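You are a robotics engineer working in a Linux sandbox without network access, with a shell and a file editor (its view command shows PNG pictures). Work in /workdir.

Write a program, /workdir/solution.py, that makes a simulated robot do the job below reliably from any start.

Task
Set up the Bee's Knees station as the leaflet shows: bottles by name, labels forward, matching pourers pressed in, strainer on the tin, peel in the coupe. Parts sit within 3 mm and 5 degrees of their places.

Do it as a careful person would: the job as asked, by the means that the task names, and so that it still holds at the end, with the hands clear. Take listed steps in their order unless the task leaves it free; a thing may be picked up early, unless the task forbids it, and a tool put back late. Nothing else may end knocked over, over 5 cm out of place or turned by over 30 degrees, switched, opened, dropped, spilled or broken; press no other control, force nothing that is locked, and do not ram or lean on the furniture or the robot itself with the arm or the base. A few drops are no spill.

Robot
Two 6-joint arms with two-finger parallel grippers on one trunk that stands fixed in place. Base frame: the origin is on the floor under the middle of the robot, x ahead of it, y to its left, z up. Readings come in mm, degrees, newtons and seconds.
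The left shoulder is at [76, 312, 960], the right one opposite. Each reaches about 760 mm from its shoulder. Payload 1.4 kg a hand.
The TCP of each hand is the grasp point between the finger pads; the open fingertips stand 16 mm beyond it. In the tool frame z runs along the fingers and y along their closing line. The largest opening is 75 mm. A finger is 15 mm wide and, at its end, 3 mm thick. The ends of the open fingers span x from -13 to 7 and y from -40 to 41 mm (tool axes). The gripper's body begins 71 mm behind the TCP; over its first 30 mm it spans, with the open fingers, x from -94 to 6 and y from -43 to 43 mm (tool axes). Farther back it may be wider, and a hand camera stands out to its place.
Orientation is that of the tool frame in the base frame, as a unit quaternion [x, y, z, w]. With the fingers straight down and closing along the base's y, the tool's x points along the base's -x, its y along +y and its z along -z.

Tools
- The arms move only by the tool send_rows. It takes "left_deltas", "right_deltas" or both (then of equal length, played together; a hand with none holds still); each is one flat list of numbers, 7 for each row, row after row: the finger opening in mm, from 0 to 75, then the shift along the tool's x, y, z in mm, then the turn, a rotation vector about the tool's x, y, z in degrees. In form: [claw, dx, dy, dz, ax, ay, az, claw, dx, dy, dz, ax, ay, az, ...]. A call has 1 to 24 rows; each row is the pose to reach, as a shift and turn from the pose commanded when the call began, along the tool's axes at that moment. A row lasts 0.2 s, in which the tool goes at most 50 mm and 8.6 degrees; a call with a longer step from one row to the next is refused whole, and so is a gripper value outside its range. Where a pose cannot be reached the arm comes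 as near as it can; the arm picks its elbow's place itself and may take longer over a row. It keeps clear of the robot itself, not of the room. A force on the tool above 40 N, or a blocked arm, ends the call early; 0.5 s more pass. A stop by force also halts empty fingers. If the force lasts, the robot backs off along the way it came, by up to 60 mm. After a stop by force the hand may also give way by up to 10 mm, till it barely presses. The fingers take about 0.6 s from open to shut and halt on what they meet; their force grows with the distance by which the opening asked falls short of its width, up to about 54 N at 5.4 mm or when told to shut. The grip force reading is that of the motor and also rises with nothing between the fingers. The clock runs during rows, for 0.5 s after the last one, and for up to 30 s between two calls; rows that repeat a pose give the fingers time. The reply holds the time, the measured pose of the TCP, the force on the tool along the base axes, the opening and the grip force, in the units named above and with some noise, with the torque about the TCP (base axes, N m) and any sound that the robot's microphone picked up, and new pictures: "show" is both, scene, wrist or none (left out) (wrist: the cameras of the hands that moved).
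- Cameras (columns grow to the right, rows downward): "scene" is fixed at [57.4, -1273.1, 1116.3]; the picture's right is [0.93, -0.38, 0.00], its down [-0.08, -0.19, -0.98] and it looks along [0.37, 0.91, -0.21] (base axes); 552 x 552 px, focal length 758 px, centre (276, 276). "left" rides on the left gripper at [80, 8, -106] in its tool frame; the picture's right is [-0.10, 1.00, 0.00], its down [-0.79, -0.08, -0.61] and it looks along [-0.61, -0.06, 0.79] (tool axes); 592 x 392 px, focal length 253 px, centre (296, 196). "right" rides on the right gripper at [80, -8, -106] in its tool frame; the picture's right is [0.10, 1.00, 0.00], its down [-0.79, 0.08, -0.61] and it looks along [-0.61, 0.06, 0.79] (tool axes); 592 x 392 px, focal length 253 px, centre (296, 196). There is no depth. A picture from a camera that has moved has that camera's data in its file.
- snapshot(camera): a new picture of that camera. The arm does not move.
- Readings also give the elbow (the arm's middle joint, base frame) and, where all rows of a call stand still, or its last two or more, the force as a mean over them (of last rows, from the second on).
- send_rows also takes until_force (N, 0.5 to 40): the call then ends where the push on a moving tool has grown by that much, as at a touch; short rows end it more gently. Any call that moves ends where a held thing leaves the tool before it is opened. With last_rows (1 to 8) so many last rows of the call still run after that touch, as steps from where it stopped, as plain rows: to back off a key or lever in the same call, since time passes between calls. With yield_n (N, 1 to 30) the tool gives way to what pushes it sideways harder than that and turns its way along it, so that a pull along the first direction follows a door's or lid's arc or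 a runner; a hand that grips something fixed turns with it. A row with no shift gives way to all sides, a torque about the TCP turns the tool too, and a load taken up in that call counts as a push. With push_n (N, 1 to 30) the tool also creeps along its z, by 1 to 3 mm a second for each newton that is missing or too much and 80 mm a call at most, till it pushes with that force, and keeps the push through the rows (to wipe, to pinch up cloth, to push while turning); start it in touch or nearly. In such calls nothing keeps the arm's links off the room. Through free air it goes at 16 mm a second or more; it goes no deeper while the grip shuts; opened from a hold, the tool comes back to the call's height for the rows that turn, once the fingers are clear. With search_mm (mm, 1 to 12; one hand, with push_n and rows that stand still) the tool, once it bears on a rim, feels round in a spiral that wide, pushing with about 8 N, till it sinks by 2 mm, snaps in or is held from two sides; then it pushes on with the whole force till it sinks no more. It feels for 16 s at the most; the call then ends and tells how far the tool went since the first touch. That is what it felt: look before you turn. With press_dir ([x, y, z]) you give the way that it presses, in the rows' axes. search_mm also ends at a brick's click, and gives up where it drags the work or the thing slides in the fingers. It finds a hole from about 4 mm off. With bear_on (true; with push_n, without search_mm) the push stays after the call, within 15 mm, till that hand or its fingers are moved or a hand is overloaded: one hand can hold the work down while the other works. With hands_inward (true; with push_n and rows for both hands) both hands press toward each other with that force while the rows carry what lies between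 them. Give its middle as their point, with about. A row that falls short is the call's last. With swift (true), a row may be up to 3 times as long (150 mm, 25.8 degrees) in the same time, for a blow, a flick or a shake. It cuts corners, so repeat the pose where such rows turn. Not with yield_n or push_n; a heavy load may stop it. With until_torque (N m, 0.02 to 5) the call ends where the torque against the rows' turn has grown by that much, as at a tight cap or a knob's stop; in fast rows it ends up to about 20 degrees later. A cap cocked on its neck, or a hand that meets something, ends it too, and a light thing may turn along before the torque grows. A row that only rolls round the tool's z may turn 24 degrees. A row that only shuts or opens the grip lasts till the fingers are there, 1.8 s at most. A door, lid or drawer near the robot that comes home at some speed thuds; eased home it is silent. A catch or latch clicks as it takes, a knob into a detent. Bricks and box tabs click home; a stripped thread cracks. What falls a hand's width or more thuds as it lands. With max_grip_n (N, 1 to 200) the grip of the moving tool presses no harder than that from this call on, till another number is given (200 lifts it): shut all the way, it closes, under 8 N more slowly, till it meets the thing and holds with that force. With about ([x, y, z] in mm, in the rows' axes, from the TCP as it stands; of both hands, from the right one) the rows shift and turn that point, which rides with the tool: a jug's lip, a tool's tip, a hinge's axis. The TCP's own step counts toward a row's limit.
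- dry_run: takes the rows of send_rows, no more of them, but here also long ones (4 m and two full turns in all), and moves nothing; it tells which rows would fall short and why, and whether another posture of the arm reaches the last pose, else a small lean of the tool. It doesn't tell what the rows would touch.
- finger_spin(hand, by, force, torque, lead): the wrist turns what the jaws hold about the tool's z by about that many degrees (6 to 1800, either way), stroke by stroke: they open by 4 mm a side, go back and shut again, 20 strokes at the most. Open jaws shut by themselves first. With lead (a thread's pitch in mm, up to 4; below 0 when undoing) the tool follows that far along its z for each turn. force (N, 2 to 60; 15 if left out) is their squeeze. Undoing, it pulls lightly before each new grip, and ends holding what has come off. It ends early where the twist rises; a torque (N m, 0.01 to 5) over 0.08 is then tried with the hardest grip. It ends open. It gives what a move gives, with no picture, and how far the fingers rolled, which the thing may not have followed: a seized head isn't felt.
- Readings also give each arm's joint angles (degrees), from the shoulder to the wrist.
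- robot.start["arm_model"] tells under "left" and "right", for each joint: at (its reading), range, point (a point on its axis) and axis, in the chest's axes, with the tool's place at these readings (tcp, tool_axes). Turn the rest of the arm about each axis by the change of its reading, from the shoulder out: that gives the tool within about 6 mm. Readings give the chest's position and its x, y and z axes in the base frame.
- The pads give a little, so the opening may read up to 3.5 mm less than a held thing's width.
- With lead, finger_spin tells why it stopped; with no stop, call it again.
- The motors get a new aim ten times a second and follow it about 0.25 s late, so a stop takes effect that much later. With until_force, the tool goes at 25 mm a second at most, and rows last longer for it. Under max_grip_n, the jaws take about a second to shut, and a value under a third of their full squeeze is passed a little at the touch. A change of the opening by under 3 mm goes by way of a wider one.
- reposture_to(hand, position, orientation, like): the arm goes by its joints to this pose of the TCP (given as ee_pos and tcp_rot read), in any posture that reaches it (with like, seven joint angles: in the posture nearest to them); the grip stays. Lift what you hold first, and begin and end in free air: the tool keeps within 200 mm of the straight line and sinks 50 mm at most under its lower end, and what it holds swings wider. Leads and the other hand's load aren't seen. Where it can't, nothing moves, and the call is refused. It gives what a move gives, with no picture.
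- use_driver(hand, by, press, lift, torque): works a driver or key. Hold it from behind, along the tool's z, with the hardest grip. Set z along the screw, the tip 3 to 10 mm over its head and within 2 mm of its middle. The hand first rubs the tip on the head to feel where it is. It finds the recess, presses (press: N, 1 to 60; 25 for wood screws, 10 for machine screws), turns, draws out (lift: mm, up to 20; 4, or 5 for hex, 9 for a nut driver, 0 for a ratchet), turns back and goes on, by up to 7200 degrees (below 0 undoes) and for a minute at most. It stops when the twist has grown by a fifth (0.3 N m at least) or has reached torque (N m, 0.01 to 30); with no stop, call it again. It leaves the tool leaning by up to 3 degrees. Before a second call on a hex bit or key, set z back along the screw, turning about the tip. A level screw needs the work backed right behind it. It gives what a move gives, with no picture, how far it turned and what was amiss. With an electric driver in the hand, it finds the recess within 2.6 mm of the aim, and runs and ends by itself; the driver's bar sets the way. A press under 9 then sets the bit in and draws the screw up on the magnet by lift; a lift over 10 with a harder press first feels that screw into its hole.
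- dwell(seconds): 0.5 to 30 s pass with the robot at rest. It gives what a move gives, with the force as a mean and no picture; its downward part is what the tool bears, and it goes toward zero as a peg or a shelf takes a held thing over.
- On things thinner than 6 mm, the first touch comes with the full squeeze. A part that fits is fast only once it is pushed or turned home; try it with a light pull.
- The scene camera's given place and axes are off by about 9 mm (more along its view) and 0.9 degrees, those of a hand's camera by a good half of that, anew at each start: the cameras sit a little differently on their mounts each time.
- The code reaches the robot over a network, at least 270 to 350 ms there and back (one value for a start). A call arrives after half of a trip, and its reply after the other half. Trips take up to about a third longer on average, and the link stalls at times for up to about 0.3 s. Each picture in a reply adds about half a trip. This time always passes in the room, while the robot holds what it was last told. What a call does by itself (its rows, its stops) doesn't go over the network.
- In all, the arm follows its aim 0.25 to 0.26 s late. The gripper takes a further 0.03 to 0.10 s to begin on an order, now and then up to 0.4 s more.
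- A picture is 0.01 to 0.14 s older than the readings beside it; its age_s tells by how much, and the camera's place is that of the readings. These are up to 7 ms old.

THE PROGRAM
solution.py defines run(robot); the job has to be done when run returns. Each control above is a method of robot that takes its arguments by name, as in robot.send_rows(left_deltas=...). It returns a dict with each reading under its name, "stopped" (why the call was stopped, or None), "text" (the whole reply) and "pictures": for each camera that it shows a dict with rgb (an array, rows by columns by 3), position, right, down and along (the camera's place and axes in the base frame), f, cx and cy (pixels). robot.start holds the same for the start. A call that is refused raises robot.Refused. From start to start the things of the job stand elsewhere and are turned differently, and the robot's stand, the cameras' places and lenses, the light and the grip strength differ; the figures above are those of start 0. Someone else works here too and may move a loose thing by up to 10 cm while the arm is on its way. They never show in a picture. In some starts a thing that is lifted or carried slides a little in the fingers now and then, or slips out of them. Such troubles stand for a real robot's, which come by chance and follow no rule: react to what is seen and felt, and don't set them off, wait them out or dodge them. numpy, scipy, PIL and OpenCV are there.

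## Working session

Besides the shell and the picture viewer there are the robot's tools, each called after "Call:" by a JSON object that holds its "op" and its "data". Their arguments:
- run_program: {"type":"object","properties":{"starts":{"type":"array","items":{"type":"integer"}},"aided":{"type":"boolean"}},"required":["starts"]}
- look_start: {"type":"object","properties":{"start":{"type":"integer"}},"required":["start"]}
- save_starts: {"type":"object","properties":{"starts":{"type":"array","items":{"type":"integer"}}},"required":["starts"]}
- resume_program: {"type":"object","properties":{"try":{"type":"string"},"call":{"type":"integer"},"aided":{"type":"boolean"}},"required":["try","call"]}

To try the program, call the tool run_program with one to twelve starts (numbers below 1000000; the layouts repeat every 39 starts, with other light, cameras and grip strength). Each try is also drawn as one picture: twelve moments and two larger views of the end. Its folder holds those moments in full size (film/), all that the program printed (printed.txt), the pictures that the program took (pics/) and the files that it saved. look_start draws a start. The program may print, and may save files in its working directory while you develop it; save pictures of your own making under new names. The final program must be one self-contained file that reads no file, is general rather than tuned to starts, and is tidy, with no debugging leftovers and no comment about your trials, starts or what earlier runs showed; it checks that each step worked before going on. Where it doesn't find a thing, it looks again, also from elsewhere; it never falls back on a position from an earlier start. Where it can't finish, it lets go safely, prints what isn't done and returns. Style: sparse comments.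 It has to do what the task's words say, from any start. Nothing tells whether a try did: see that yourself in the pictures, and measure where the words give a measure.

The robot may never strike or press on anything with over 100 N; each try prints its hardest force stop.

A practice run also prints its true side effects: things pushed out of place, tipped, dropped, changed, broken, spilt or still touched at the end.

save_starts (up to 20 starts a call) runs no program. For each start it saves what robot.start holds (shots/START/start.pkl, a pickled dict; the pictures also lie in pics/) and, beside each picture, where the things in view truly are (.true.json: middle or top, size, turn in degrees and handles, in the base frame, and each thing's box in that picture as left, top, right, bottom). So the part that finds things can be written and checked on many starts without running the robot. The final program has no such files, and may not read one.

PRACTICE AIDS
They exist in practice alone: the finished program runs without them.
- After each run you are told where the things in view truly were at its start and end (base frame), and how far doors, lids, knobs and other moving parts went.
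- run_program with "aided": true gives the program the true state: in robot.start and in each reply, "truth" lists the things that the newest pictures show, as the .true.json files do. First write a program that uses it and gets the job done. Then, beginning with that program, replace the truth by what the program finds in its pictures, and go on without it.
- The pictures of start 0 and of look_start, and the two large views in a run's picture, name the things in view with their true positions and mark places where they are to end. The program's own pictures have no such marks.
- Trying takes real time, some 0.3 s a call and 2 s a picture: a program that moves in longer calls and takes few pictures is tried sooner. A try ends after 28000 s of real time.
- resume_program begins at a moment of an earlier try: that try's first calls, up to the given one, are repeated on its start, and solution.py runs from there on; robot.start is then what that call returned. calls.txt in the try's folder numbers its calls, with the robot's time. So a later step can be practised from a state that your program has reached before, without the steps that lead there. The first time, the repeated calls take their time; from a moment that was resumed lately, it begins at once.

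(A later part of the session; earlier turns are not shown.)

View /workdir/runs/046_start1027/film.png

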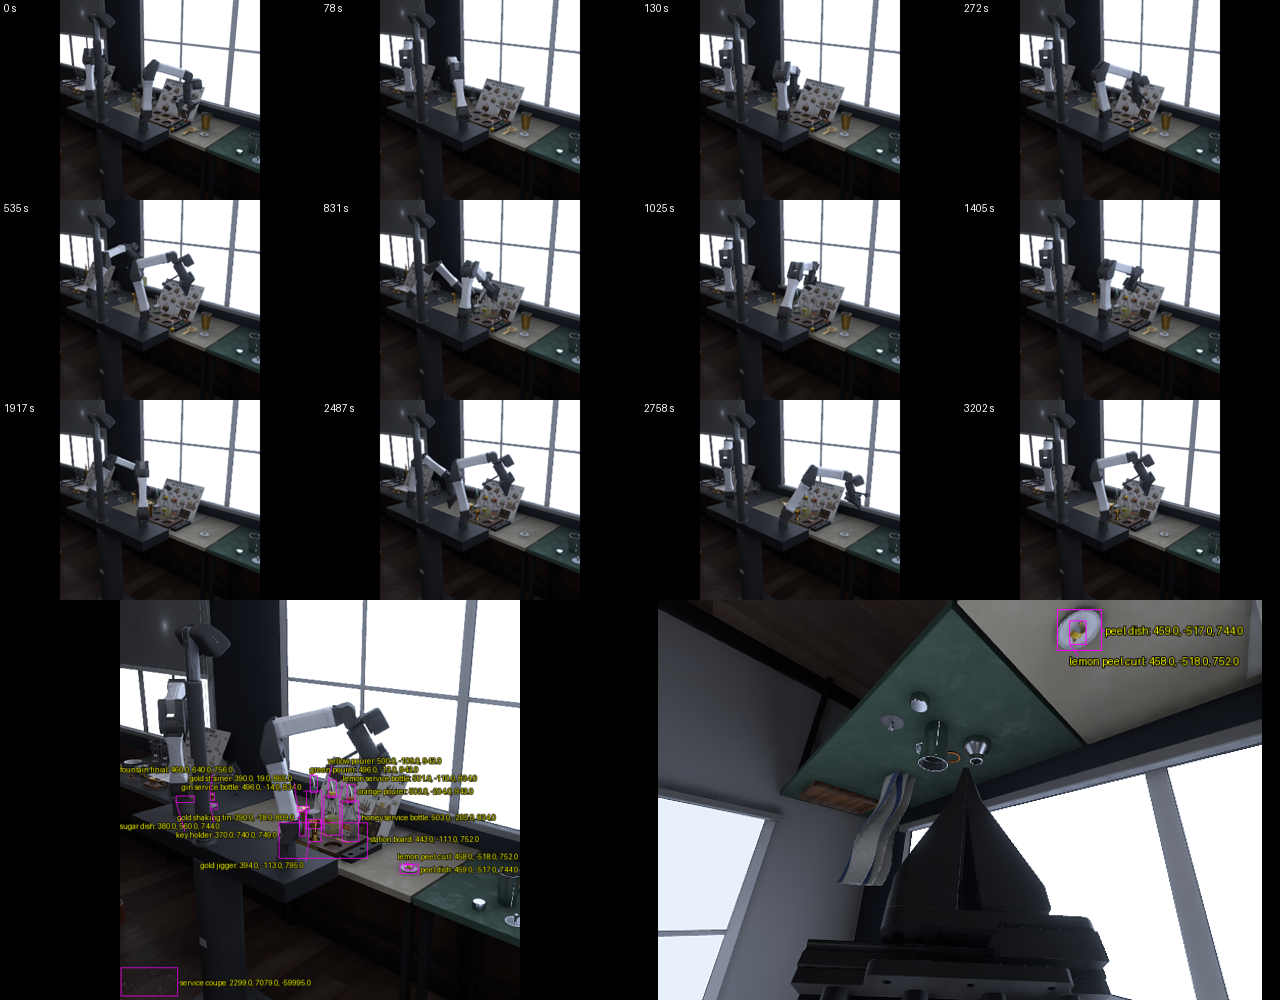

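```bash
cd /workdir; cat tools/st.py | head -80; ls runs/046_start1027/pics | grep png | awk -F_ '$1>1050' | sort -n | tr '\n' ' '; echo; ls runs/046_start1014/pics | grep png | awk -F_ '$1>1050' | sort -n | tr '\n' ' '; sed -n 385,412p src/shapes.py
```

```text
import os,sys;os.environ["OPENBLAS_NUM_THREADS"]="1";sys.path.insert(0,'/workdir/tools')
from dbg import *
from station import *
import devnote
Grasp.__new__.__defaults__=(0.,)
def state(run,n):
    class U(pickle.Unpickler):
        def persistent_load(s,k): return None if k=='robot' else globals()[k]
    return U(open(f'/workdir/runs/{run}/state{n}.pkl','rb')).load()[0]
def verbose(): devnote.OUT[0]=sys.stdout
1051_right.png 1055_right.png 1069_right.png 1078_left.png 1086_left.png 1090_left.png 1092_right.png 1111_left.png 1119_left.png 1124_left.png 1126_right.png 1151_right.png 1154_right.png 1157_right.png 1161_left.png 1165_left.png 1175_left.png 1184_right.png 1188_right.png 1195_right.png 1197_left.png 1203_right.png 1208_right.png 1212_right.png 1214_left.png 1236_left.png 1241_left.png 1244_left.png 1248_left.png 1251_left.png 1254_left.png 1260_left.png 1264_left.png 1274_left.png 1283_right.png 1287_right.png 1293_right.png 1295_left.png 1326_right.png 1330_right.png 1335_right.png 1340_left.png 1345_left.png 1350_left.png 1354_left.png 1358_left.png 1368_left.png 1373_left.png 1376_left.png 1379_left.png 1382_left.png 1387_left.png 1391_left.png 1394_left.png 1397_left.png 1400_left.png 1403_left.png 1406_left.png 1409_left.png 1412_left.png 1417_left.png 1422_left.png 1426_left.png 1429_left.png 1433_left.png 1436_left.png 1440_left.png 1445_left.png 1450_left.png 1453_left.png 1456_left.png 1461_left.png 1466_left.png 1470_left.png 1474_right.png 1479_right.png 1482_right.png 1485_right.png 1488_right.png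 1494_right.png 1497_right.png 1501_left.png 1507_left.png 1514_left.png 1517_left.png 1520_left.png 1523_left.png 1526_left.png 1530_right.png 1533_right.png 1536_right.png 1541_left.png 1545_left.png 1549_left.png 1553_right.png 1557_right.png 1562_right.png 1565_right.png 1568_right.png 1573_right.png 1577_right.png 1581_left.png 1587_left.png 1590_left.png 1593_left.png 1599_left.png 1602_left.png 1605_left.png 1608_left.png 1613_left.png 1616_left.png 1620_left.png 1623_left.png 1628_left.png 1632_right.png 1635_right.png 1638_right.png 1641_right.png 1644_right.png 1648_right.png 1651_right.png 1655_left.png 1658_left.png 1661_left.png 1664_left.png 1669_left.png 1672_left.png 1675_left.png 1678_left.png 1683_left.png 1686_left.png 1692_right.png 1697_right.png 1701_right.png 1704_right.png 1707_right.png 1714_right.png 1717_right.png 1720_right.png 1724_right.png 1727_right.png 1732_left.png 1735_left.png 1741_left.png 1744_left.png 1747_left.png 1750_left.png 1753_left.png 1756_left.png 1760_left.png 1763_left.png 1770_right.png 1777_right.png 1782_right.png 
1054_left.png 1058_left.png 1060_right.png 1084_left.png 1087_left.png 1090_left.png 1093_left.png 1097_left.png 1108_left.png 1115_right.png 1119_right.png 1123_right.png 1125_left.png 1142_right.png 1146_right.png 1149_right.png 1151_left.png 1174_left.png 1179_left.png 1184_left.png 1187_left.png 1191_left.png 1196_left.png 1200_left.png 1204_left.png 1214_left.png 1223_right.png 1229_right.png 1235_right.png 1237_left.png 1262_right.png 1266_right.png 1271_right.png 1276_left.png 1281_left.png 1287_left.png 1293_left.png 1297_left.png 1307_left.png 1315_right.png 1318_right.png 1324_right.png 1326_left.png 1350_right.png 1355_right.png 1362_right.png 1365_right.png 1368_right.png 1371_right.png 1375_right.png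 1378_right.png 1381_right.png 1385_right.png 1388_right.png 1395_right.png 1399_right.png 1403_right.png 1408_right.png 1413_right.png 1416_right.png 1420_right.png 1424_right.png 1430_right.png 1435_right.png 1439_right.png 1443_right.png 1447_right.png 1451_right.png 1455_right.png 1460_right.png 1464_right.png 1468_right.png 1474_right.png 1479_right.png 1482_right.png 1485_right.png 1488_right.png 1494_right.png 1497_right.png 1500_right.png 1504_left.png 1507_left.png 1510_left.png 1515_left.png 1522_left.png 1525_left.png 1528_left.png 1532_left.png 1538_left.png 1541_left.png 1546_right.png 1550_right.png 1554_right.png 1558_left.png 1562_left.png 1565_left.png 1570_right.png 1575_right.png 1578_right.png 1581_right.png 1588_right.png 1591_right.png 1596_right.png 1600_left.png 1606_left.png 1609_left.png 1612_left.png 1615_left.png 1618_left.png 1623_left.png 1627_right.png 1631_right.png 1634_right.png 1637_right.png 1640_right.png 1643_right.png 1648_left.png 1652_left.png 1656_left.png 1660_right.png 1664_right.png 1667_right.png 1674_right.png 1677_right.png 1680_right.png 1683_right.png 1687_left.png 1690_left.png 1693_left.png 1697_left.png 1700_left.png 1707_left.png 1710_left.png 1713_left.png 1717_left.png 1721_left.png 1725_right.png 1728_right.png 1731_right.png 1734_right.png 1737_right.png 1741_right.png 1744_right.png 1748_right.png 1751_right.png 1755_right.png 1761_left.png 1764_left.png 1769_left.png 1772_left.png 1775_left.png 1778_left.png 1781_left.png 1784_left.png 1787_left.png 1792_left.png 1795_left.png 1799_left.png 1802_left.png         rim = pinches(heading, tilt, 80, pad=(-2, 0, 6)), 70, 46, np.abs(tilt - 25) / 90
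        return grasp_table(rim, (from_side(AROUND, 40, np.r_[-110:-69:10, 70:111:10], (-1, 0, 12)), 50, 23, 4))


class Coupe(Shape):
    bounds = ((-45, -45, 0), (45, 45, 118))
    round = topples = True
    mass = 0.12
    PROFILE = [(34.1, 0), (34.1, 2), (10.0, 7), (4.8, 15), (4.8, 56), (7.0, 65), (17.5, 71), (32.5, 81),
               (41.0, 93), (44.7, 106), (44.5, 118)]
    RIM = (43.3, 116.4, 1.4)
    outline = ring(*RIM[:2], 40)
    FLOOR = 68.0
    gap = Turned(hollow(PROFILE, 3, FLOOR))

    def edges(self, eye):
        return np.vstack([tube(self.outline, eye, self.RIM[2], 1.0 if eye[2] > self.RIM[1] else 0.25),
                          contour(self.PROFILE, np.r_[18:56:5, 72:114:4], eye, weight=0.5),
                          crease(ring(*self.PROFILE[1]), eye, weight=0.5)])

    def grasps(self):
        heading, tilt, side = grid(AROUND, (0, 15, 30, 45, 55), (1, -1))
        rim = pinches(heading, tilt, 105, aside=42.5 * side, pad=(-5, 0, 3)), 24, 4, np.abs(tilt - 15) / 60
        return grasp_table(rim, (from_side(AROUND, 36, (-80, -70, 90, 100, 110)), 36, 9, 4))


class Strainer(Shape):
    bounds = ((-36, -47, 0), (110, 47, 12))
```

```bash
cd /workdir; cat src/arm.py; cat src/scene.py
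```

```text
from body import *
# ---------------------------------------------------------------- driving an arm

Shot = namedtuple("Shot", "hand q play load mount width spheres picture")


def to_chart(q):
    """Joint angles with the wrist's replaced by heading, bank and tilt: lines in these keep a load upright."""
    wrist = np.stack([q[..., 1:4].sum(-1) - 180, q[..., 4], q[..., 5]], -1)
    u = np.concatenate([q[..., :3], Rot.from_euler("YXZ", wrist, True).as_euler("ZXY", True)], -1)
    u[..., 3] = q[..., 5] + wrap(u[..., 3] - q[..., 5])
    return u


def from_chart(u):
    q = np.concatenate([u[..., :3], Rot.from_euler("ZXY", u[..., 3:], True).as_euler("YXZ", True)], -1)
    q[..., 3] += 180 - q[..., 1] - q[..., 2]
    return q


class Arm:
    """Poses given to and taken from an arm are true ones; joint angles are as the motors read them."""
    STIFFNESS = np.array([80.0, 70.0, 95.0, 10.0, 10.0, 10.0]) * RAD
    MOST_LAG = np.array([1.0, 1.4, 1.2, 2.2, 1.2, 1.2])

    def __init__(self, robot, hand, calibration):
        self.robot, self.hand, self.calibration = robot, hand, calibration
        self.command = self.reading(robot.start)
        self.given_mount = inv(self.command) @ camera_pose(robot.start["pictures"][hand])
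        self.q = ik(hand, self.command)[0]
        self.width, self.claw = robot.start[hand + "_grip_width"], 75.0
        self.lag, self.play, self.adrift, self.sounds = np.zeros(6), 0.0, False, ""
        self.held, self.hold, self.load = None, None, 0.0
        self.near, self.grasp, self.source, self.dropped = None, None, None, None
        self.target, self.trail, self.casts = self.tool(), np.zeros((0, 6)), []

    def reading(self, reply):
        return pose(reply[self.hand + "_ee_pos"], Rot.from_quat(reply[self.hand + "_tcp_rot"]).as_matrix())

    def read(self, reply):
        q = ik(self.hand, self.reading(reply))[0]
        self.play = np.clip(self.play + (q[0] - self.q[0]) / 0.11, -1, 1)
        self.sounds += reply.get("heard", "")
        self.q, self.width = q, reply[self.hand + "_grip_width"]
        self.carry()

    def carry(self):
        if self.held:
            self.held.pose = self.tool() @ self.hold

    def tool(self, q=None):
        return self.calibration.tool(self.hand, self.q if q is None else q, self.play, self.load)

    def mount(self):
        return self.given_mount @ self.calibration.mount(self.hand)

    def solve(self, T, passes=3):
        q, room = ik(self.hand, T)
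        for _ in range(passes):
            q, room = ik(self.hand, links(self.hand, q)[-1] @ inv(self.tool(q)) @ T)
        return q, room

    def spheres(self):
        return np.column_stack(arm_spheres(self.hand, self.q, self.tool(), self.width))

    def give(self, q, point, force):
        """How far the joints must be told to go beyond q for a point of the tool to push with a force."""
        p = (links(self.hand, q + 0.01 * np.eye(7, 6, -1))[-1] @ np.append(point, 1.0))[:, :3]
        return (p[1:] - p[0]) @ force * 0.1 / RAD / self.STIFFNESS

    def braced(self, q):
        """The joint angles to ask for, so that the arm stands at q under its load."""
        return q + self.give(q, apply(self.hold, self.held.shape.middle), 9.81 * self.load * UP) if self.held else q

    def send(self, path, wanted=None, **options):
        poses = links(self.hand, np.array(path))[-1]
        steps = inv(self.command) @ poses
        rows = np.c_[np.full(len(steps), self.claw), steps[:, :3, 3], logrot(steps[:, :3, :3])]
        try:
            reply = self.robot.send_rows(**{self.hand + "_deltas": rows.ravel().tolist()}, **options)
        except self.robot.Refused as refusal:
            raise Trouble(f"a move was refused: {refusal}") from None
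        self.read(reply)
        self.command = poses[-1]
        fault = reply["stopped"] or next((key for key in reply if "out of reach" in key), None)
        astray = 0.0 if wanted is None else norm((links(self.hand, wanted)[-1] - self.reading(reply))[:3, 3])
        thing = self.held
        if thing and self.width < 0.4 * self.grasp.width:
            self.held, self.dropped, self.load = None, thing, 0.0
        elif astray > 15 + 30 * self.load:
            fault = fault or "it is off its way"
        if fault:
            self.command, self.target, self.lag, self.adrift = self.reading(reply), self.tool(), np.zeros(6), True
        if thing is not self.held:
            raise Slip(f"the {thing.name} slipped out of the fingers")
        if fault:
            raise Trouble(f"the {self.hand} arm stopped: {fault}")

    def travel(self, nodes):
        """Goes through free air, from node to node of a route."""
        if self.adrift:
            try:
                self.read(self.robot.reposture_to(hand=self.hand, position=self.command[:3, 3].tolist(),
                                                  orientation=Rot.from_matrix(self.command[:3, :3]).as_quat().tolist()))
                self.adrift = False
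            except self.robot.Refused:
                pass
        (shift, turn), self.trail = (24.0, 6.0) if self.held else (38.0, 7.5), nodes[:-1]
        for a, b in zip(nodes, nodes[1:]):
            poses = links(self.hand, from_chart(np.linspace(a, b, 31)))[-1]
            steps = offset(poses[:-1], poses[1:])
            done = np.r_[0, np.maximum(norm(steps[:, :3]) / shift, norm(steps[:, 3:]) / turn).cumsum()]
            ends = np.linspace(0, done[-1], int(done[-1] / 20) + 2)
            for begin, end in zip(ends, ends[1:]):
                rows = np.arange(int(end - begin) + 4) + 1
                speed = np.minimum(np.minimum(rows, rows[::-1]) / 4, 1)
                share = np.interp(begin + (end - begin) * speed.cumsum() / speed.sum(), done, np.linspace(0, 1, 31))
                path = from_chart(a + np.outer(share, b - a))
                self.send([self.braced(q) for q in path], path[-1])
        self.lag, self.target = np.zeros(6), self.tool(from_chart(nodes[-1]))

    def step(self, T, learn=(1, 1, 1, 1, 1, 1), point=(0, 0, 0), push=0.0):
        """Goes straight to T and learns how the soft joints lag; gives how far a point of the tool is off."""
        (begin, end), room = self.solve(np.array([self.target, T]))
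        if room[1] < -1:
            raise Trouble(f"the {self.hand} arm cannot reach")
        first, last = ik(self.hand, self.command)[0], self.braced(end) + self.lag + self.give(end, point, -push * UP)
        way = offset(self.command, links(self.hand, last)[-1])
        rows = int(max(norm(way[:3]) / 10, norm(way[3:]) / 3)) + 1
        share = np.arange(1, rows + 1)[:, None] / rows
        straight = self.solve(nudge(self.target, share * offset(self.target, T)))[0]
        self.send(straight + (1 - share) * (first - begin) + share * (last - end))
        self.target, tool = T, self.tool()
        miss = offset(tool @ pose(point), T @ pose(point))
        wanted = self.solve(nudge(tool @ pose(point), miss * learn) @ inv(pose(point)))[0]
        self.lag = np.clip(self.lag + 0.55 * (wanted - self.q), -self.MOST_LAG, self.MOST_LAG)
        note("   step", T[:3, 3], "miss", miss, "lag", self.lag, "push", push, FORCE.get(self.hand))
        return miss

    def height_over(self, place):
        return (self.held.pose - place)[2, 3]

    def move_held(self, T, learn, push):
        return self.step(T @ inv(self.hold), learn, self.hold[:3, 3], push)

    def glide(self, T, within=0.7, point=(0, 0, 0)):
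        for _ in range(7):
            miss = self.step(T, point=point)
            if norm(miss * (1, 1, 0.5, 0.7, 0.7, 0.4)) < within:
                return
        if norm(miss[:3]) > within + 3:
            raise Trouble(f"the {self.hand} hand is held up")

    def set_claw(self, opening, **options):
        self.claw = opening
        self.send([ik(self.hand, self.command)[0]] * 3, **options)

    def snapshot(self, other):
        reply = self.robot.dwell(seconds=0.5)
        self.read(reply)
        picture = self.robot.snapshot(camera=self.hand)["pictures"][self.hand]
        mount = inv(self.reading(reply)) @ camera_pose(picture)
        # The room is taken to be grey on the whole, which gives the camera's colour cast.
        self.casts.append(np.log(picture["rgb"].mean((0, 1)) + 1))
        picture = {**picture, "gains": np.exp(np.mean(self.casts) - np.mean(self.casts, 0))}
        return Shot(self.hand, self.q, self.play, self.load, mount, self.width, other.spheres(), picture)
from arm import *
# ---------------------------------------------------------------- planning

Move = namedtuple("Move", "thing arm grasp place cost")
FAR = 40.0
TURNS = pose(R=rot("z", np.arange(0, 360, 10)))


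def backed(T, distance):
    """A grasp drawn back, half upward and half along the fingers."""
    return pose(distance * unit(UP - T[..., :3, 2])) @ T


def leeway(shape, T, grasps):
    """How near the open gripper comes to a shape at T, on its way in to each grasp."""
    tools = inv(T) @ backed(T @ grasps.pose, np.array([0, 8, 16, 24, 36, 50])[:, None, None])
    centres = apply(tools, GRIPPER[:, :3] + np.multiply.outer(grasps.opening, PARTING))
    return (shape.gap(centres) - GRIPPER[:, 3]).min((0, 2))


def shortest_way(nodes, tips, free):
    """Leads from the first node to the second. Edges are tried as needed; those near a blocked one grow dearer."""
    along = tips - tips[:, None]
    length = norm(along) + 2 * distance.cdist(nodes[:, 3:], nodes[:, 3:])
    cost, good = length + 60, np.zeros(length.shape, bool)
    for _ in range(90):
        before = csgraph.dijkstra(np.where(good, length + 30, cost), indices=1, return_predecessors=True)[1]
        if before[0] < 0:
            break
        way = [0]
        while way[-1] != 1:
            i, j = way[-1], before[way[-1]]
            share = np.linspace(0, 1, int(length[i, j] / 14) + 3)
            blocked = [] if good[i, j] else share[~free(nodes[i] + np.outer(share, nodes[j] - nodes[i]))]
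            if len(blocked):
                spot = tips[i] + np.median(blocked) * along[i, j] - tips[:, None]
                foot = ((spot * along).sum(2) / (norm(along) ** 2 + 1)).clip(0, 1)[..., None] * along
                cost += 200 * np.exp(-(norm(spot - foot) / 45) ** 2)
                cost[i, j] = cost[j, i] = np.inf
                break
            good[i, j] = good[j, i] = True
            way.append(j)
        else:
            return way
    return None


class Scene:
    """The things on the table as far as they are known, and where the arms can go among them."""
    TRUNK, MAST = ((0, 0, 400), (160, 420, 460)), 45.0
    SPAN, WALL = 640.0, 110.0

    def __init__(self, arms, things):
        self.arms, self.things = arms, {thing.name: thing for thing in things}
        self.floor, self.front, self.outline = TABLE + Bottle.HEIGHT, 520.0, np.zeros((0, 2))
        self.hazards = {}

    def other(self, arm):
        return next(a for a in self.arms if a is not arm)

    def known(self, *but):
        return [t for t in self.things.values() if t.pose is not None and t not in but]

    def keep_off(self, thing):
        """Keeps the arms above all places that a thing may have got to."""
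        half = thing.shape.half
        self.hazards[thing] = thing.middle()[:2], 100 + half[:2].max(), TABLE + 2 * half[2] + 6

    def let_fall(self, thing):
        """Supposes a thing that has left the fingers to be on what was under it, or anywhere near."""
        skin, drops = apply(thing.pose, thing.shape.skin()), np.arange(0, 500, 2.0)
        gaps = self.gaps(skin - drops[:, None, None] * UP, 0.0, self.known(thing), TABLE).min(1)
        thing.pose = raised(thing.pose, -drops[np.argmax(gaps < 0)])
        self.keep_off(thing)

    def over_table(self, points):
        p = apply(inv(self.things["leaflet"].pose), points)
        return (np.abs(p[..., 0]) < self.SPAN - 50) & (p[..., 1] > -460)

    def gaps(self, points, radii, things, floor):
        gap = points[..., 2] - floor
        leaflet, flat = self.things["leaflet"].pose, points.reshape(-1, 3)
        if leaflet is None:
            gap = np.minimum(gap, self.front - points[..., 0])
        else:
            p = apply(inv(leaflet), points)
            gap = np.min([gap, self.WALL - p[..., 1], np.maximum(self.SPAN - np.abs(p[..., 0]), p[..., 2] - 180)], 0)
        centre, half = (flat.min(0) + flat.max(0)) / 2, np.ptp(flat, 0) / 2
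        for thing in things:
            if box_gap(thing.middle(), centre, half) < norm(thing.shape.half) + FAR + np.max(radii):
                gap = np.minimum(gap, thing.gap(points, FAR + radii))
        return np.minimum(gap - radii, FAR)

    def clearance(self, arm, q, tool, width, things, carrying=False):
        """The centres and radii of the arm's spheres and of its load's, and the room around each."""
        points, radii = arm_spheres(arm.hand, q, tool, width)
        upper_arm = list(zip(np.moveaxis(points, -2, 0), radii))[-6:]
        points, radii = points[..., :-6, :], radii[:-6]
        outer = np.arange(len(radii)) < len(GRIPPER) + 5
        if carrying:
            skin = apply(tool @ arm.hold, arm.held.shape.skin())
            n = skin.shape[-2]
            points, radii, outer = np.concatenate([points, skin], -2), np.r_[radii, [2.0] * n], np.r_[outer, [True] * n]
        trunk = np.minimum(box_gap(points, *self.TRUNK), norm(points[..., :2]) - self.MAST)
        for centre, radius in upper_arm:
            trunk = np.minimum(trunk, norm(points - centre[..., None, :]) - radius)
        gap = np.minimum(self.gaps(points, radii, things, self.floor), np.where(outer, trunk - radii, FAR))
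        for centre, radius, top in self.hazards.values():
            beyond = np.maximum(norm(points[..., :2] - centre) - radius, 0)
            gap = np.minimum(gap, points[..., 2] - radii - top + 2 * beyond)
        return points, radii, gap

    def room_to_move(self, arm, q, width):
        points, radii, gap = self.clearance(arm, q, arm.tool(q), width, self.known(arm.held), arm.held is not None)
        other = self.other(arm).spheres()[FINGERS:]
        apart = distance.cdist(points.reshape(-1, 3), other[:, :3]) - other[:, 3]
        return points, np.minimum(gap, apart.min(1).reshape(gap.shape) - radii - 15)

    def route(self, arm, goal, tight):
        """Nodes of a free way to the joint angles goal, through narrow gaps only if it may be tight."""
        ends, width = np.array([arm.q, goal]), arm.width if arm.held else arm.claw
        end_points, end_gaps = self.room_to_move(arm, ends, width)
        low, high = np.minimum(LOW + 1, ends.min(0) - 0.1), np.maximum(HIGH - 1, ends.max(0) + 0.1)
        a, b = to_chart(ends)

        def free(u, margin):
            q = from_chart(u)
            points, gap = self.room_to_move(arm, q, width)
            needed = (end_gaps[:, None] - 2 + margin / 120 * norm(points - end_points[:, None])).min(0)
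            return (gap >= np.minimum(needed, margin)).all(1) & ((q > low) & (q < high)).all(1)

        for margin, n in [(24, 0), (24, 30), (20, 80)] + [(14, 80), (9, 120)] * tight:
            wrist, m = 0 if arm.held else 15, 6 * n + 1
            T = links(arm.hand, from_chart(a + np.outer(RNG.uniform(-0.7, 1.7, m).clip(0, 1), b - a)))[-1]
            aside = RNG.normal((-40, 0, 130, 0, 0, 0), (70, 60, 70, wrist, wrist, 20), (m, 6))
            q, room = ik(arm.hand, nudge(T, aside * RNG.uniform(0.2, 1.4, (m, 1))))
            extra = np.vstack([arm.trail[:0 if arm.held else None], to_chart(np.vstack([q[room > 1], goal]))])
            nodes = np.vstack([a, b, extra[free(extra, margin)][:n]])
            way = shortest_way(nodes, links(arm.hand, from_chart(nodes))[-1][:, :3, 3], lambda u: free(u, margin))
            if way:
                note("  route", arm.hand, margin, len(way))
                return nodes[way]
        raise Trouble(f"the {arm.hand} arm has no free way")

    def vantage(self, arm, points, reach, dislike, ignore=(), worth=None):
        """Joint angles, best first, from which the hand's camera sees the points from about that far."""
        worth = np.full(len(points), 2.5 / len(points)) if worth is None else worth
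        n, centre = 5000, worth @ points / worth.sum()
        heading = bearing(centre - shoulder(arm.hand)) + RNG.uniform(-110, 110, n)
        R = aim(heading, RNG.uniform(-30, 70, n), RNG.normal(0, 22, n))
        far = RNG.uniform(0, 1.0, n)
        ray = unit(np.c_[RNG.uniform(-0.65, 0.65, n), RNG.uniform(-0.55, -0.1, n), np.ones(n)])
        T = pose(centre, R) @ pose(-apply(arm.mount(), ray * reach * np.exp(far)[:, None]))
        q, room = arm.solve(T, 1)
        q, cameras, far = q[room > 3], T[room > 3] @ arm.mount(), far[room > 3]
        x, y, z = np.moveaxis(apply(inv(cameras), points), -1, 0)
        framed = (np.abs(x) < 1.1 * z) & (y > -0.74 * z) & (y < np.minimum(np.abs(x) - 0.15 * z, 0.4 * z))
        cost = far + dislike(unit(cameras[:, :3, 3] - centre), q) + np.abs(q - arm.q).max(1) / 600 - framed @ worth
        order = np.argsort(cost)[:700]
        if len(order):
            order = order[self.room_to_move(arm, q[order], 0.0)[1].min(1) > 25][:60]
        if not len(order):
            if reach > 350:
                raise Trouble(f"the {arm.hand} camera has no place to look from")
            return self.vantage(arm, points, 1.3 * reach, dislike, ignore, worth)
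        things, spheres = self.known(*ignore), self.other(arm).spheres()
        for i in order:
            cost[i] += (framed[i] & ~in_sight(points, cameras[i, :3, 3], spheres, things)) @ worth
        return q[order[np.argsort(cost[order])]]

    def ease(self, arm, thing, grasps):
        """The costs of grasps in the base frame for taking or leaving a thing; infinite where they do not fit."""
        (T, opening, width, _), things = grasps, self.known(thing)
        lowest = apply(T, GRIPPER[FINGERS::3, :3])[..., 2].min(1)
        cost = np.where((T[:, 2, 2] < 0.1) & (lowest > TABLE + 10) & (ik(arm.hand, T)[1] > -6), 0.0, np.inf)
        # The fingers may come down to what is under them, but must keep off what is beside them.
        stages = [(raised(T, 3.5), gape) for gape in (opening, width, (opening + width) / 2)]
        stages += [(backed(T, share * thing.shape.approach), opening) for share in (1, 0.4, 0.17)]
        for poses, gape in stages + [(raised(T, thing.shape.lift), width)]:
            alive = np.flatnonzero(cost < np.inf)
            if len(alive):
                q, room = arm.solve(poses[alive], 1)
                gaps = self.clearance(arm, q, poses[alive], gape[alive], things)[2]
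                fingers, rest = gaps[:, :FINGERS].min(1), gaps[:, FINGERS:].min(1)
                gap = np.minimum(fingers + 4.5, rest + 1.5).clip(0)
                dear = 1.5 * np.exp(-gap / 7) + (3.5 - fingers).clip(0) + 1.2 * np.exp(-room.clip(0) / 3.5)
                cost[alive] += np.where((room > 3) & (fingers > 0) & (rest > 6.5), dear, np.inf)
        return cost

    def grasp_costs(self, thing, grasps, places):
        """The cost of each arm's each grasp for the thing at each of some places."""
        every = select(grasps, np.tile(np.arange(len(grasps.cost)), len(places)))
        every = every._replace(pose=(places[:, None] @ grasps.pose).reshape(-1, 4, 4))
        key = np.round(every.pose.reshape(-1, 16) @ np.sin(np.arange(1.0, 17) ** 2) + every.opening, 6)
        _, first, again = np.unique(key, return_index=True, return_inverse=True)
        costs = np.hstack([[self.ease(arm, thing, select(every, some)) for arm in self.arms]
                           for some in np.array_split(first, len(first) // 5000 + 1)])
        gap = leeway(thing.shape, places[0], grasps) if thing.shape.topples else FAR
        tight = np.where(gap > 1.5, 0.5 * np.maximum(4 - gap, 0), np.inf)
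        return np.hstack([row[again].reshape(len(places), -1) + tight for row in costs])

    def free_spots(self, thing, radius):
        """Places on the table, among the things that stand on it, where a thing can be set down."""
        feet = np.vstack([apply(t.pose, t.shape.skin())[:, :2] for t in self.known()] + [self.outline])
        self.outline = cv2.convexHull(feet.astype(np.float32))[:, 0]
        low, high = self.outline.min(0), self.outline.max(0)
        spots = np.column_stack(grid(np.arange(low[0], high[0], 20), np.arange(low[1], high[1], 20), TABLE + 5))
        inside = np.array([cv2.pointPolygonTest(self.outline, (float(x), float(y)), True) for x, y, _ in spots])
        room = np.min([t.gap(spots, 0) for t in self.known(thing)], 0) - radius
        room = np.minimum(np.minimum(room, inside + 28 - radius), 60) - norm(spots[:, :2] - (400, 0)) / 40
        kept = []
        for i in np.argsort(-room)[:(room > 10).sum()]:
            if all(norm(spots[i] - other) > 70 for other in kept):
                kept.append(spots[i])
        return [pose(spot - 5 * UP) for spot in kept[:30]]

    def fitting(self, thing, places, base=None):
        skin = apply(places, thing.shape.skin())
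        return places[np.min([t.gap(skin, FAR).min(1) for t in self.known(thing, base)], 0) > 12]

    def stops(self, thing, seats=()):
        """Groups of poses, with a cost, at which a thing can wait for another grasp."""
        shape, holder, groups = thing.shape, self.things["holder"], []
        spots = self.free_spots(thing, shape.half[1])
        seats = [(T, None, 6.0 * isinstance(shape, Pourer)) for T in spots] + list(seats)
        if isinstance(shape, Pourer):
            seats += [(holder.pose @ pose([0, y, Holder.SEAT]), holder, 0.0) for y in Holder.HOLES]
        if lean_of(thing.pose) > 20 and (shape.topples or isinstance(shape, Pourer)):
            level = rotvec(unit(np.cross(UP, thing.pose[:3, 2])) * (90 - lean_of(thing.pose))) @ thing.pose[:3, :3]
            lying = pose(shape.half[1] * UP, level) @ pose(-shape.half[2] * UP)
            groups = [(self.fitting(thing, T @ TURNS[::2] @ lying), 0.0) for T in spots[:8]]
        groups += [(self.fitting(thing, T @ TURNS, base), cost) for T, base, cost in seats]
        return [(places, cost) for places, cost in groups if len(places)]

    def next_move(self, thing, goals):
        """The first of at most four moves that bring a thing to a goal; its cost is infinite if there are none."""
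        grasps = thing.shape.grasps()
        twist = thing.shape.mass * norm((thing.pose @ grasps.pose)[:, :2, 3] - thing.middle()[:2])
        start = self.grasp_costs(thing, grasps, thing.pose[None]).reshape(2, -1) + (twist - 6).clip(0)
        useful = (grasps.cost < 3.5) | (start.min(0) < np.inf) | (thing.shape.topples and lean_of(thing.pose) > 20)
        grasps = select(grasps, useful)
        own = np.tile(grasps.cost, (2, 1))
        for arm, grasp in thing.shunned:
            own[self.arms.index(arm)] += 1.5 * np.exp(-(norm(offset(grasp.pose, grasps.pose)) / 35) ** 2)
        own = own.ravel()
        start = start[:, useful].ravel() + own
        places, table = goals, self.grasp_costs(thing, grasps, goals)
        stops = self.stops(thing) if start.min() < np.inf and (start + table).min() > 5 else []
        if stops:
            between, end = np.vstack([p for p, _ in stops]), table
            there = np.vstack([self.grasp_costs(thing, grasps, p) + cost / 2 for p, cost in stops])
            a, b, via = thing.pose[:3, 3], goals[0, :3, 3], between[:, :3, 3]
            toll = 4 + (norm(via - a) + norm(via - b) - norm(a - b) + 0.3 * norm(via - b)) / 400
            for _ in range(3):
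                table = np.vstack([end, there + ((there + own + table.min(0)).min(1) + toll)[:, None]])
            places = np.vstack([goals, between])
        total = start + table
        place, choice = np.unravel_index(total.argmin(), total.shape)
        note(" plan", thing.name, "cost", total[place, choice], start[choice], table[place, choice])
        side, index = divmod(choice, len(grasps.cost))
        return Move(thing, self.arms[side], select(grasps, index), places[place], total[place, choice])
```

```bash
cd /workdir; cat > tools/pm.py <<'E'
import sys,glob,os,cv2,numpy as np
run,a,b=sys.argv[1],int(sys.argv[2]),int(sys.argv[3]); cols=int(sys.argv[4]) if len(sys.argv)>4 else 4
fs=sorted([(int(os.path.basename(f).split('_')[0]),f) for f in glob.glob(f'/workdir/runs/{run}/pics/*.png')])
fs=[x for x in fs if a<=x[0]<=b]
w=1600//cols;h=w*392//592
ims=[]
for n,f in fs:
    im=cv2.imread(f); im=(255*(im/255.)**0.7).astype(np.uint8); im=cv2.resize(im,(w,h),interpolation=cv2.INTER_AREA)
    cv2.putText(im,os.path.basename(f)[:-4],(3,14),0,.5,(0,255,255),1); ims.append(im)
while len(ims)%cols: ims.append(np.zeros_like(ims[0]))
cv2.imwrite('/tmp/m.png',np.vstack([np.hstack(ims[i:i+cols]) for i in range(0,len(ims),cols)]))
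print([n for n,f in fs])
E
python tools/pm.py 046_start1027 1254 1382 4; cp /tmp/m.png /tmp/m1.png; python tools/pm.py 046_start1014 1196 1365 4; cp /tmp/m.png /tmp/m2.png
```

```text
[1254, 1260, 1264, 1274, 1283, 1287, 1293, 1295, 1326, 1330, 1335, 1340, 1345, 1350, 1354, 1358, 1368, 1373, 1376, 1379, 1382]
[1196, 1200, 1204, 1214, 1223, 1229, 1235, 1237, 1262, 1266, 1271, 1276, 1281, 1287, 1293, 1297, 1307, 1315, 1318, 1324, 1326, 1350, 1355, 1362, 1365]
```

View /tmp/m1.png

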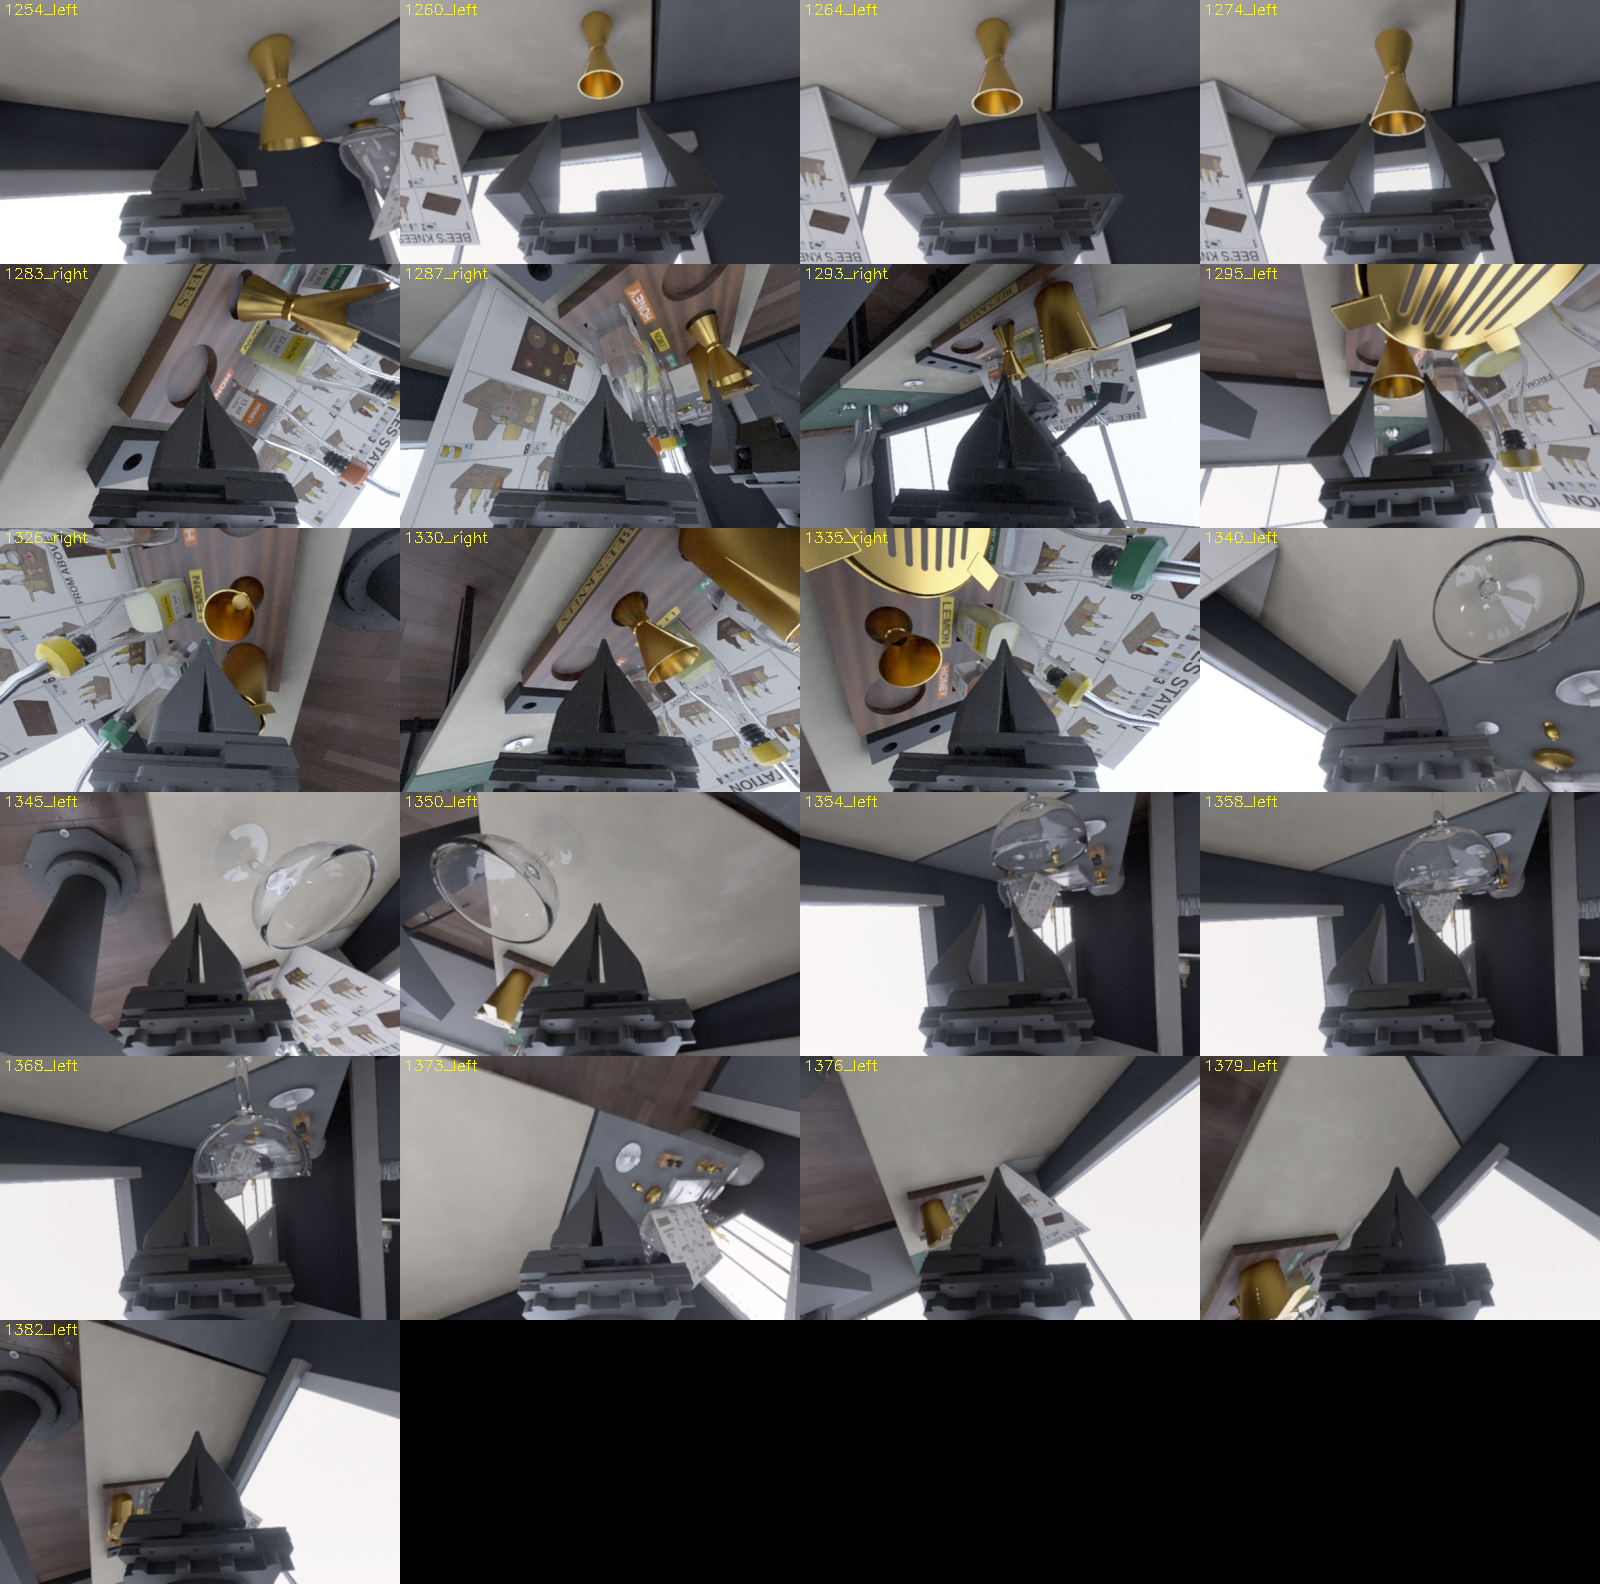

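```bash
cd /workdir; sed -n 1356,1378p runs/046_start1027/calls.txt; ls runs/046_start1027/film; cat runs/046_start1027/pics/1368_left.json; echo; cat runs/046_start1027/pics/1373_left.json; grep -h -i "slipped out\|slid in" runs/0[2-4]*/notes.txt | sort | uniq -c | sort -rn | head -40
```

```text
1356 2439.4 s dwell
1357 2439.8 s snapshot
1358 2444.6 s send_rows
1359 2446.4 s send_rows
1360 2447.8 s dwell
1361 2448.1 s snapshot
1362 2453.8 s send_rows
1363 2455.2 s dwell
1364 2455.5 s snapshot
1365 2457.6 s send_rows
1366 2460.8 s send_rows
1367 2462.2 s dwell
1368 2462.5 s snapshot
1369 2464.8 s send_rows
1370 2469.3 s send_rows
1371 2471.3 s send_rows
1372 2472.6 s dwell
1373 2472.9 s snapshot
1374 2482.7 s send_rows
1375 2487.3 s send_rows
1376 2488.6 s dwell
1377 2488.9 s snapshot
1378 2493.3 s send_rows
00_0s.png
01_78s.png
02_130s.png
03_272s.png
04_535s.png
05_831s.png
06_1025s.png
07_1405s.png
08_1917s.png
09_2487s.png
10_2758s.png
11_3202s.png
{"position": [362.1, 174.9, 888.1], "right": [-0.8482, 0.5289, 0.0257], "down": [-0.0133, -0.07, 0.9974], "along": [0.5294, 0.8457, 0.0664], "f": 252.7, "cx": 296.0, "cy": 196.0, "age_s": 0.034}
{"position": [280.0, 242.1, 990.6], "right": [-0.3746, 0.7482, 0.5475], "down": [0.8075, -0.0269, 0.5893], "along": [0.4557, 0.6629, -0.5941], "f": 252.7, "cx": 296.0, "cy": 196.0, "age_s": 0.036}     17 TROUBLE the tin slipped out of the fingers
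     14 TROUBLE the jigger slipped out of the fingers
     11 TROUBLE the coupe slipped out of the fingers
     10 TROUBLE the strainer slipped out of the fingers
      6 TROUBLE the honey bottle slipped out of the fingers
      4 TROUBLE the peel slipped out of the fingers
      3 TROUBLE the lemon bottle slipped out of the fingers
      3 TROUBLE the gin bottle slipped out of the fingers
      2 TROUBLE the tin slid in the fingers
      2 TROUBLE the orange pourer slipped out of the fingers
      2 TROUBLE the green pourer slipped out of the fingers
      1 TROUBLE the yellow pourer slipped out of the fingers
      1 TROUBLE the honey bottle slid in the fingers
      1 TROUBLE the green pourer slid in the fingers
```

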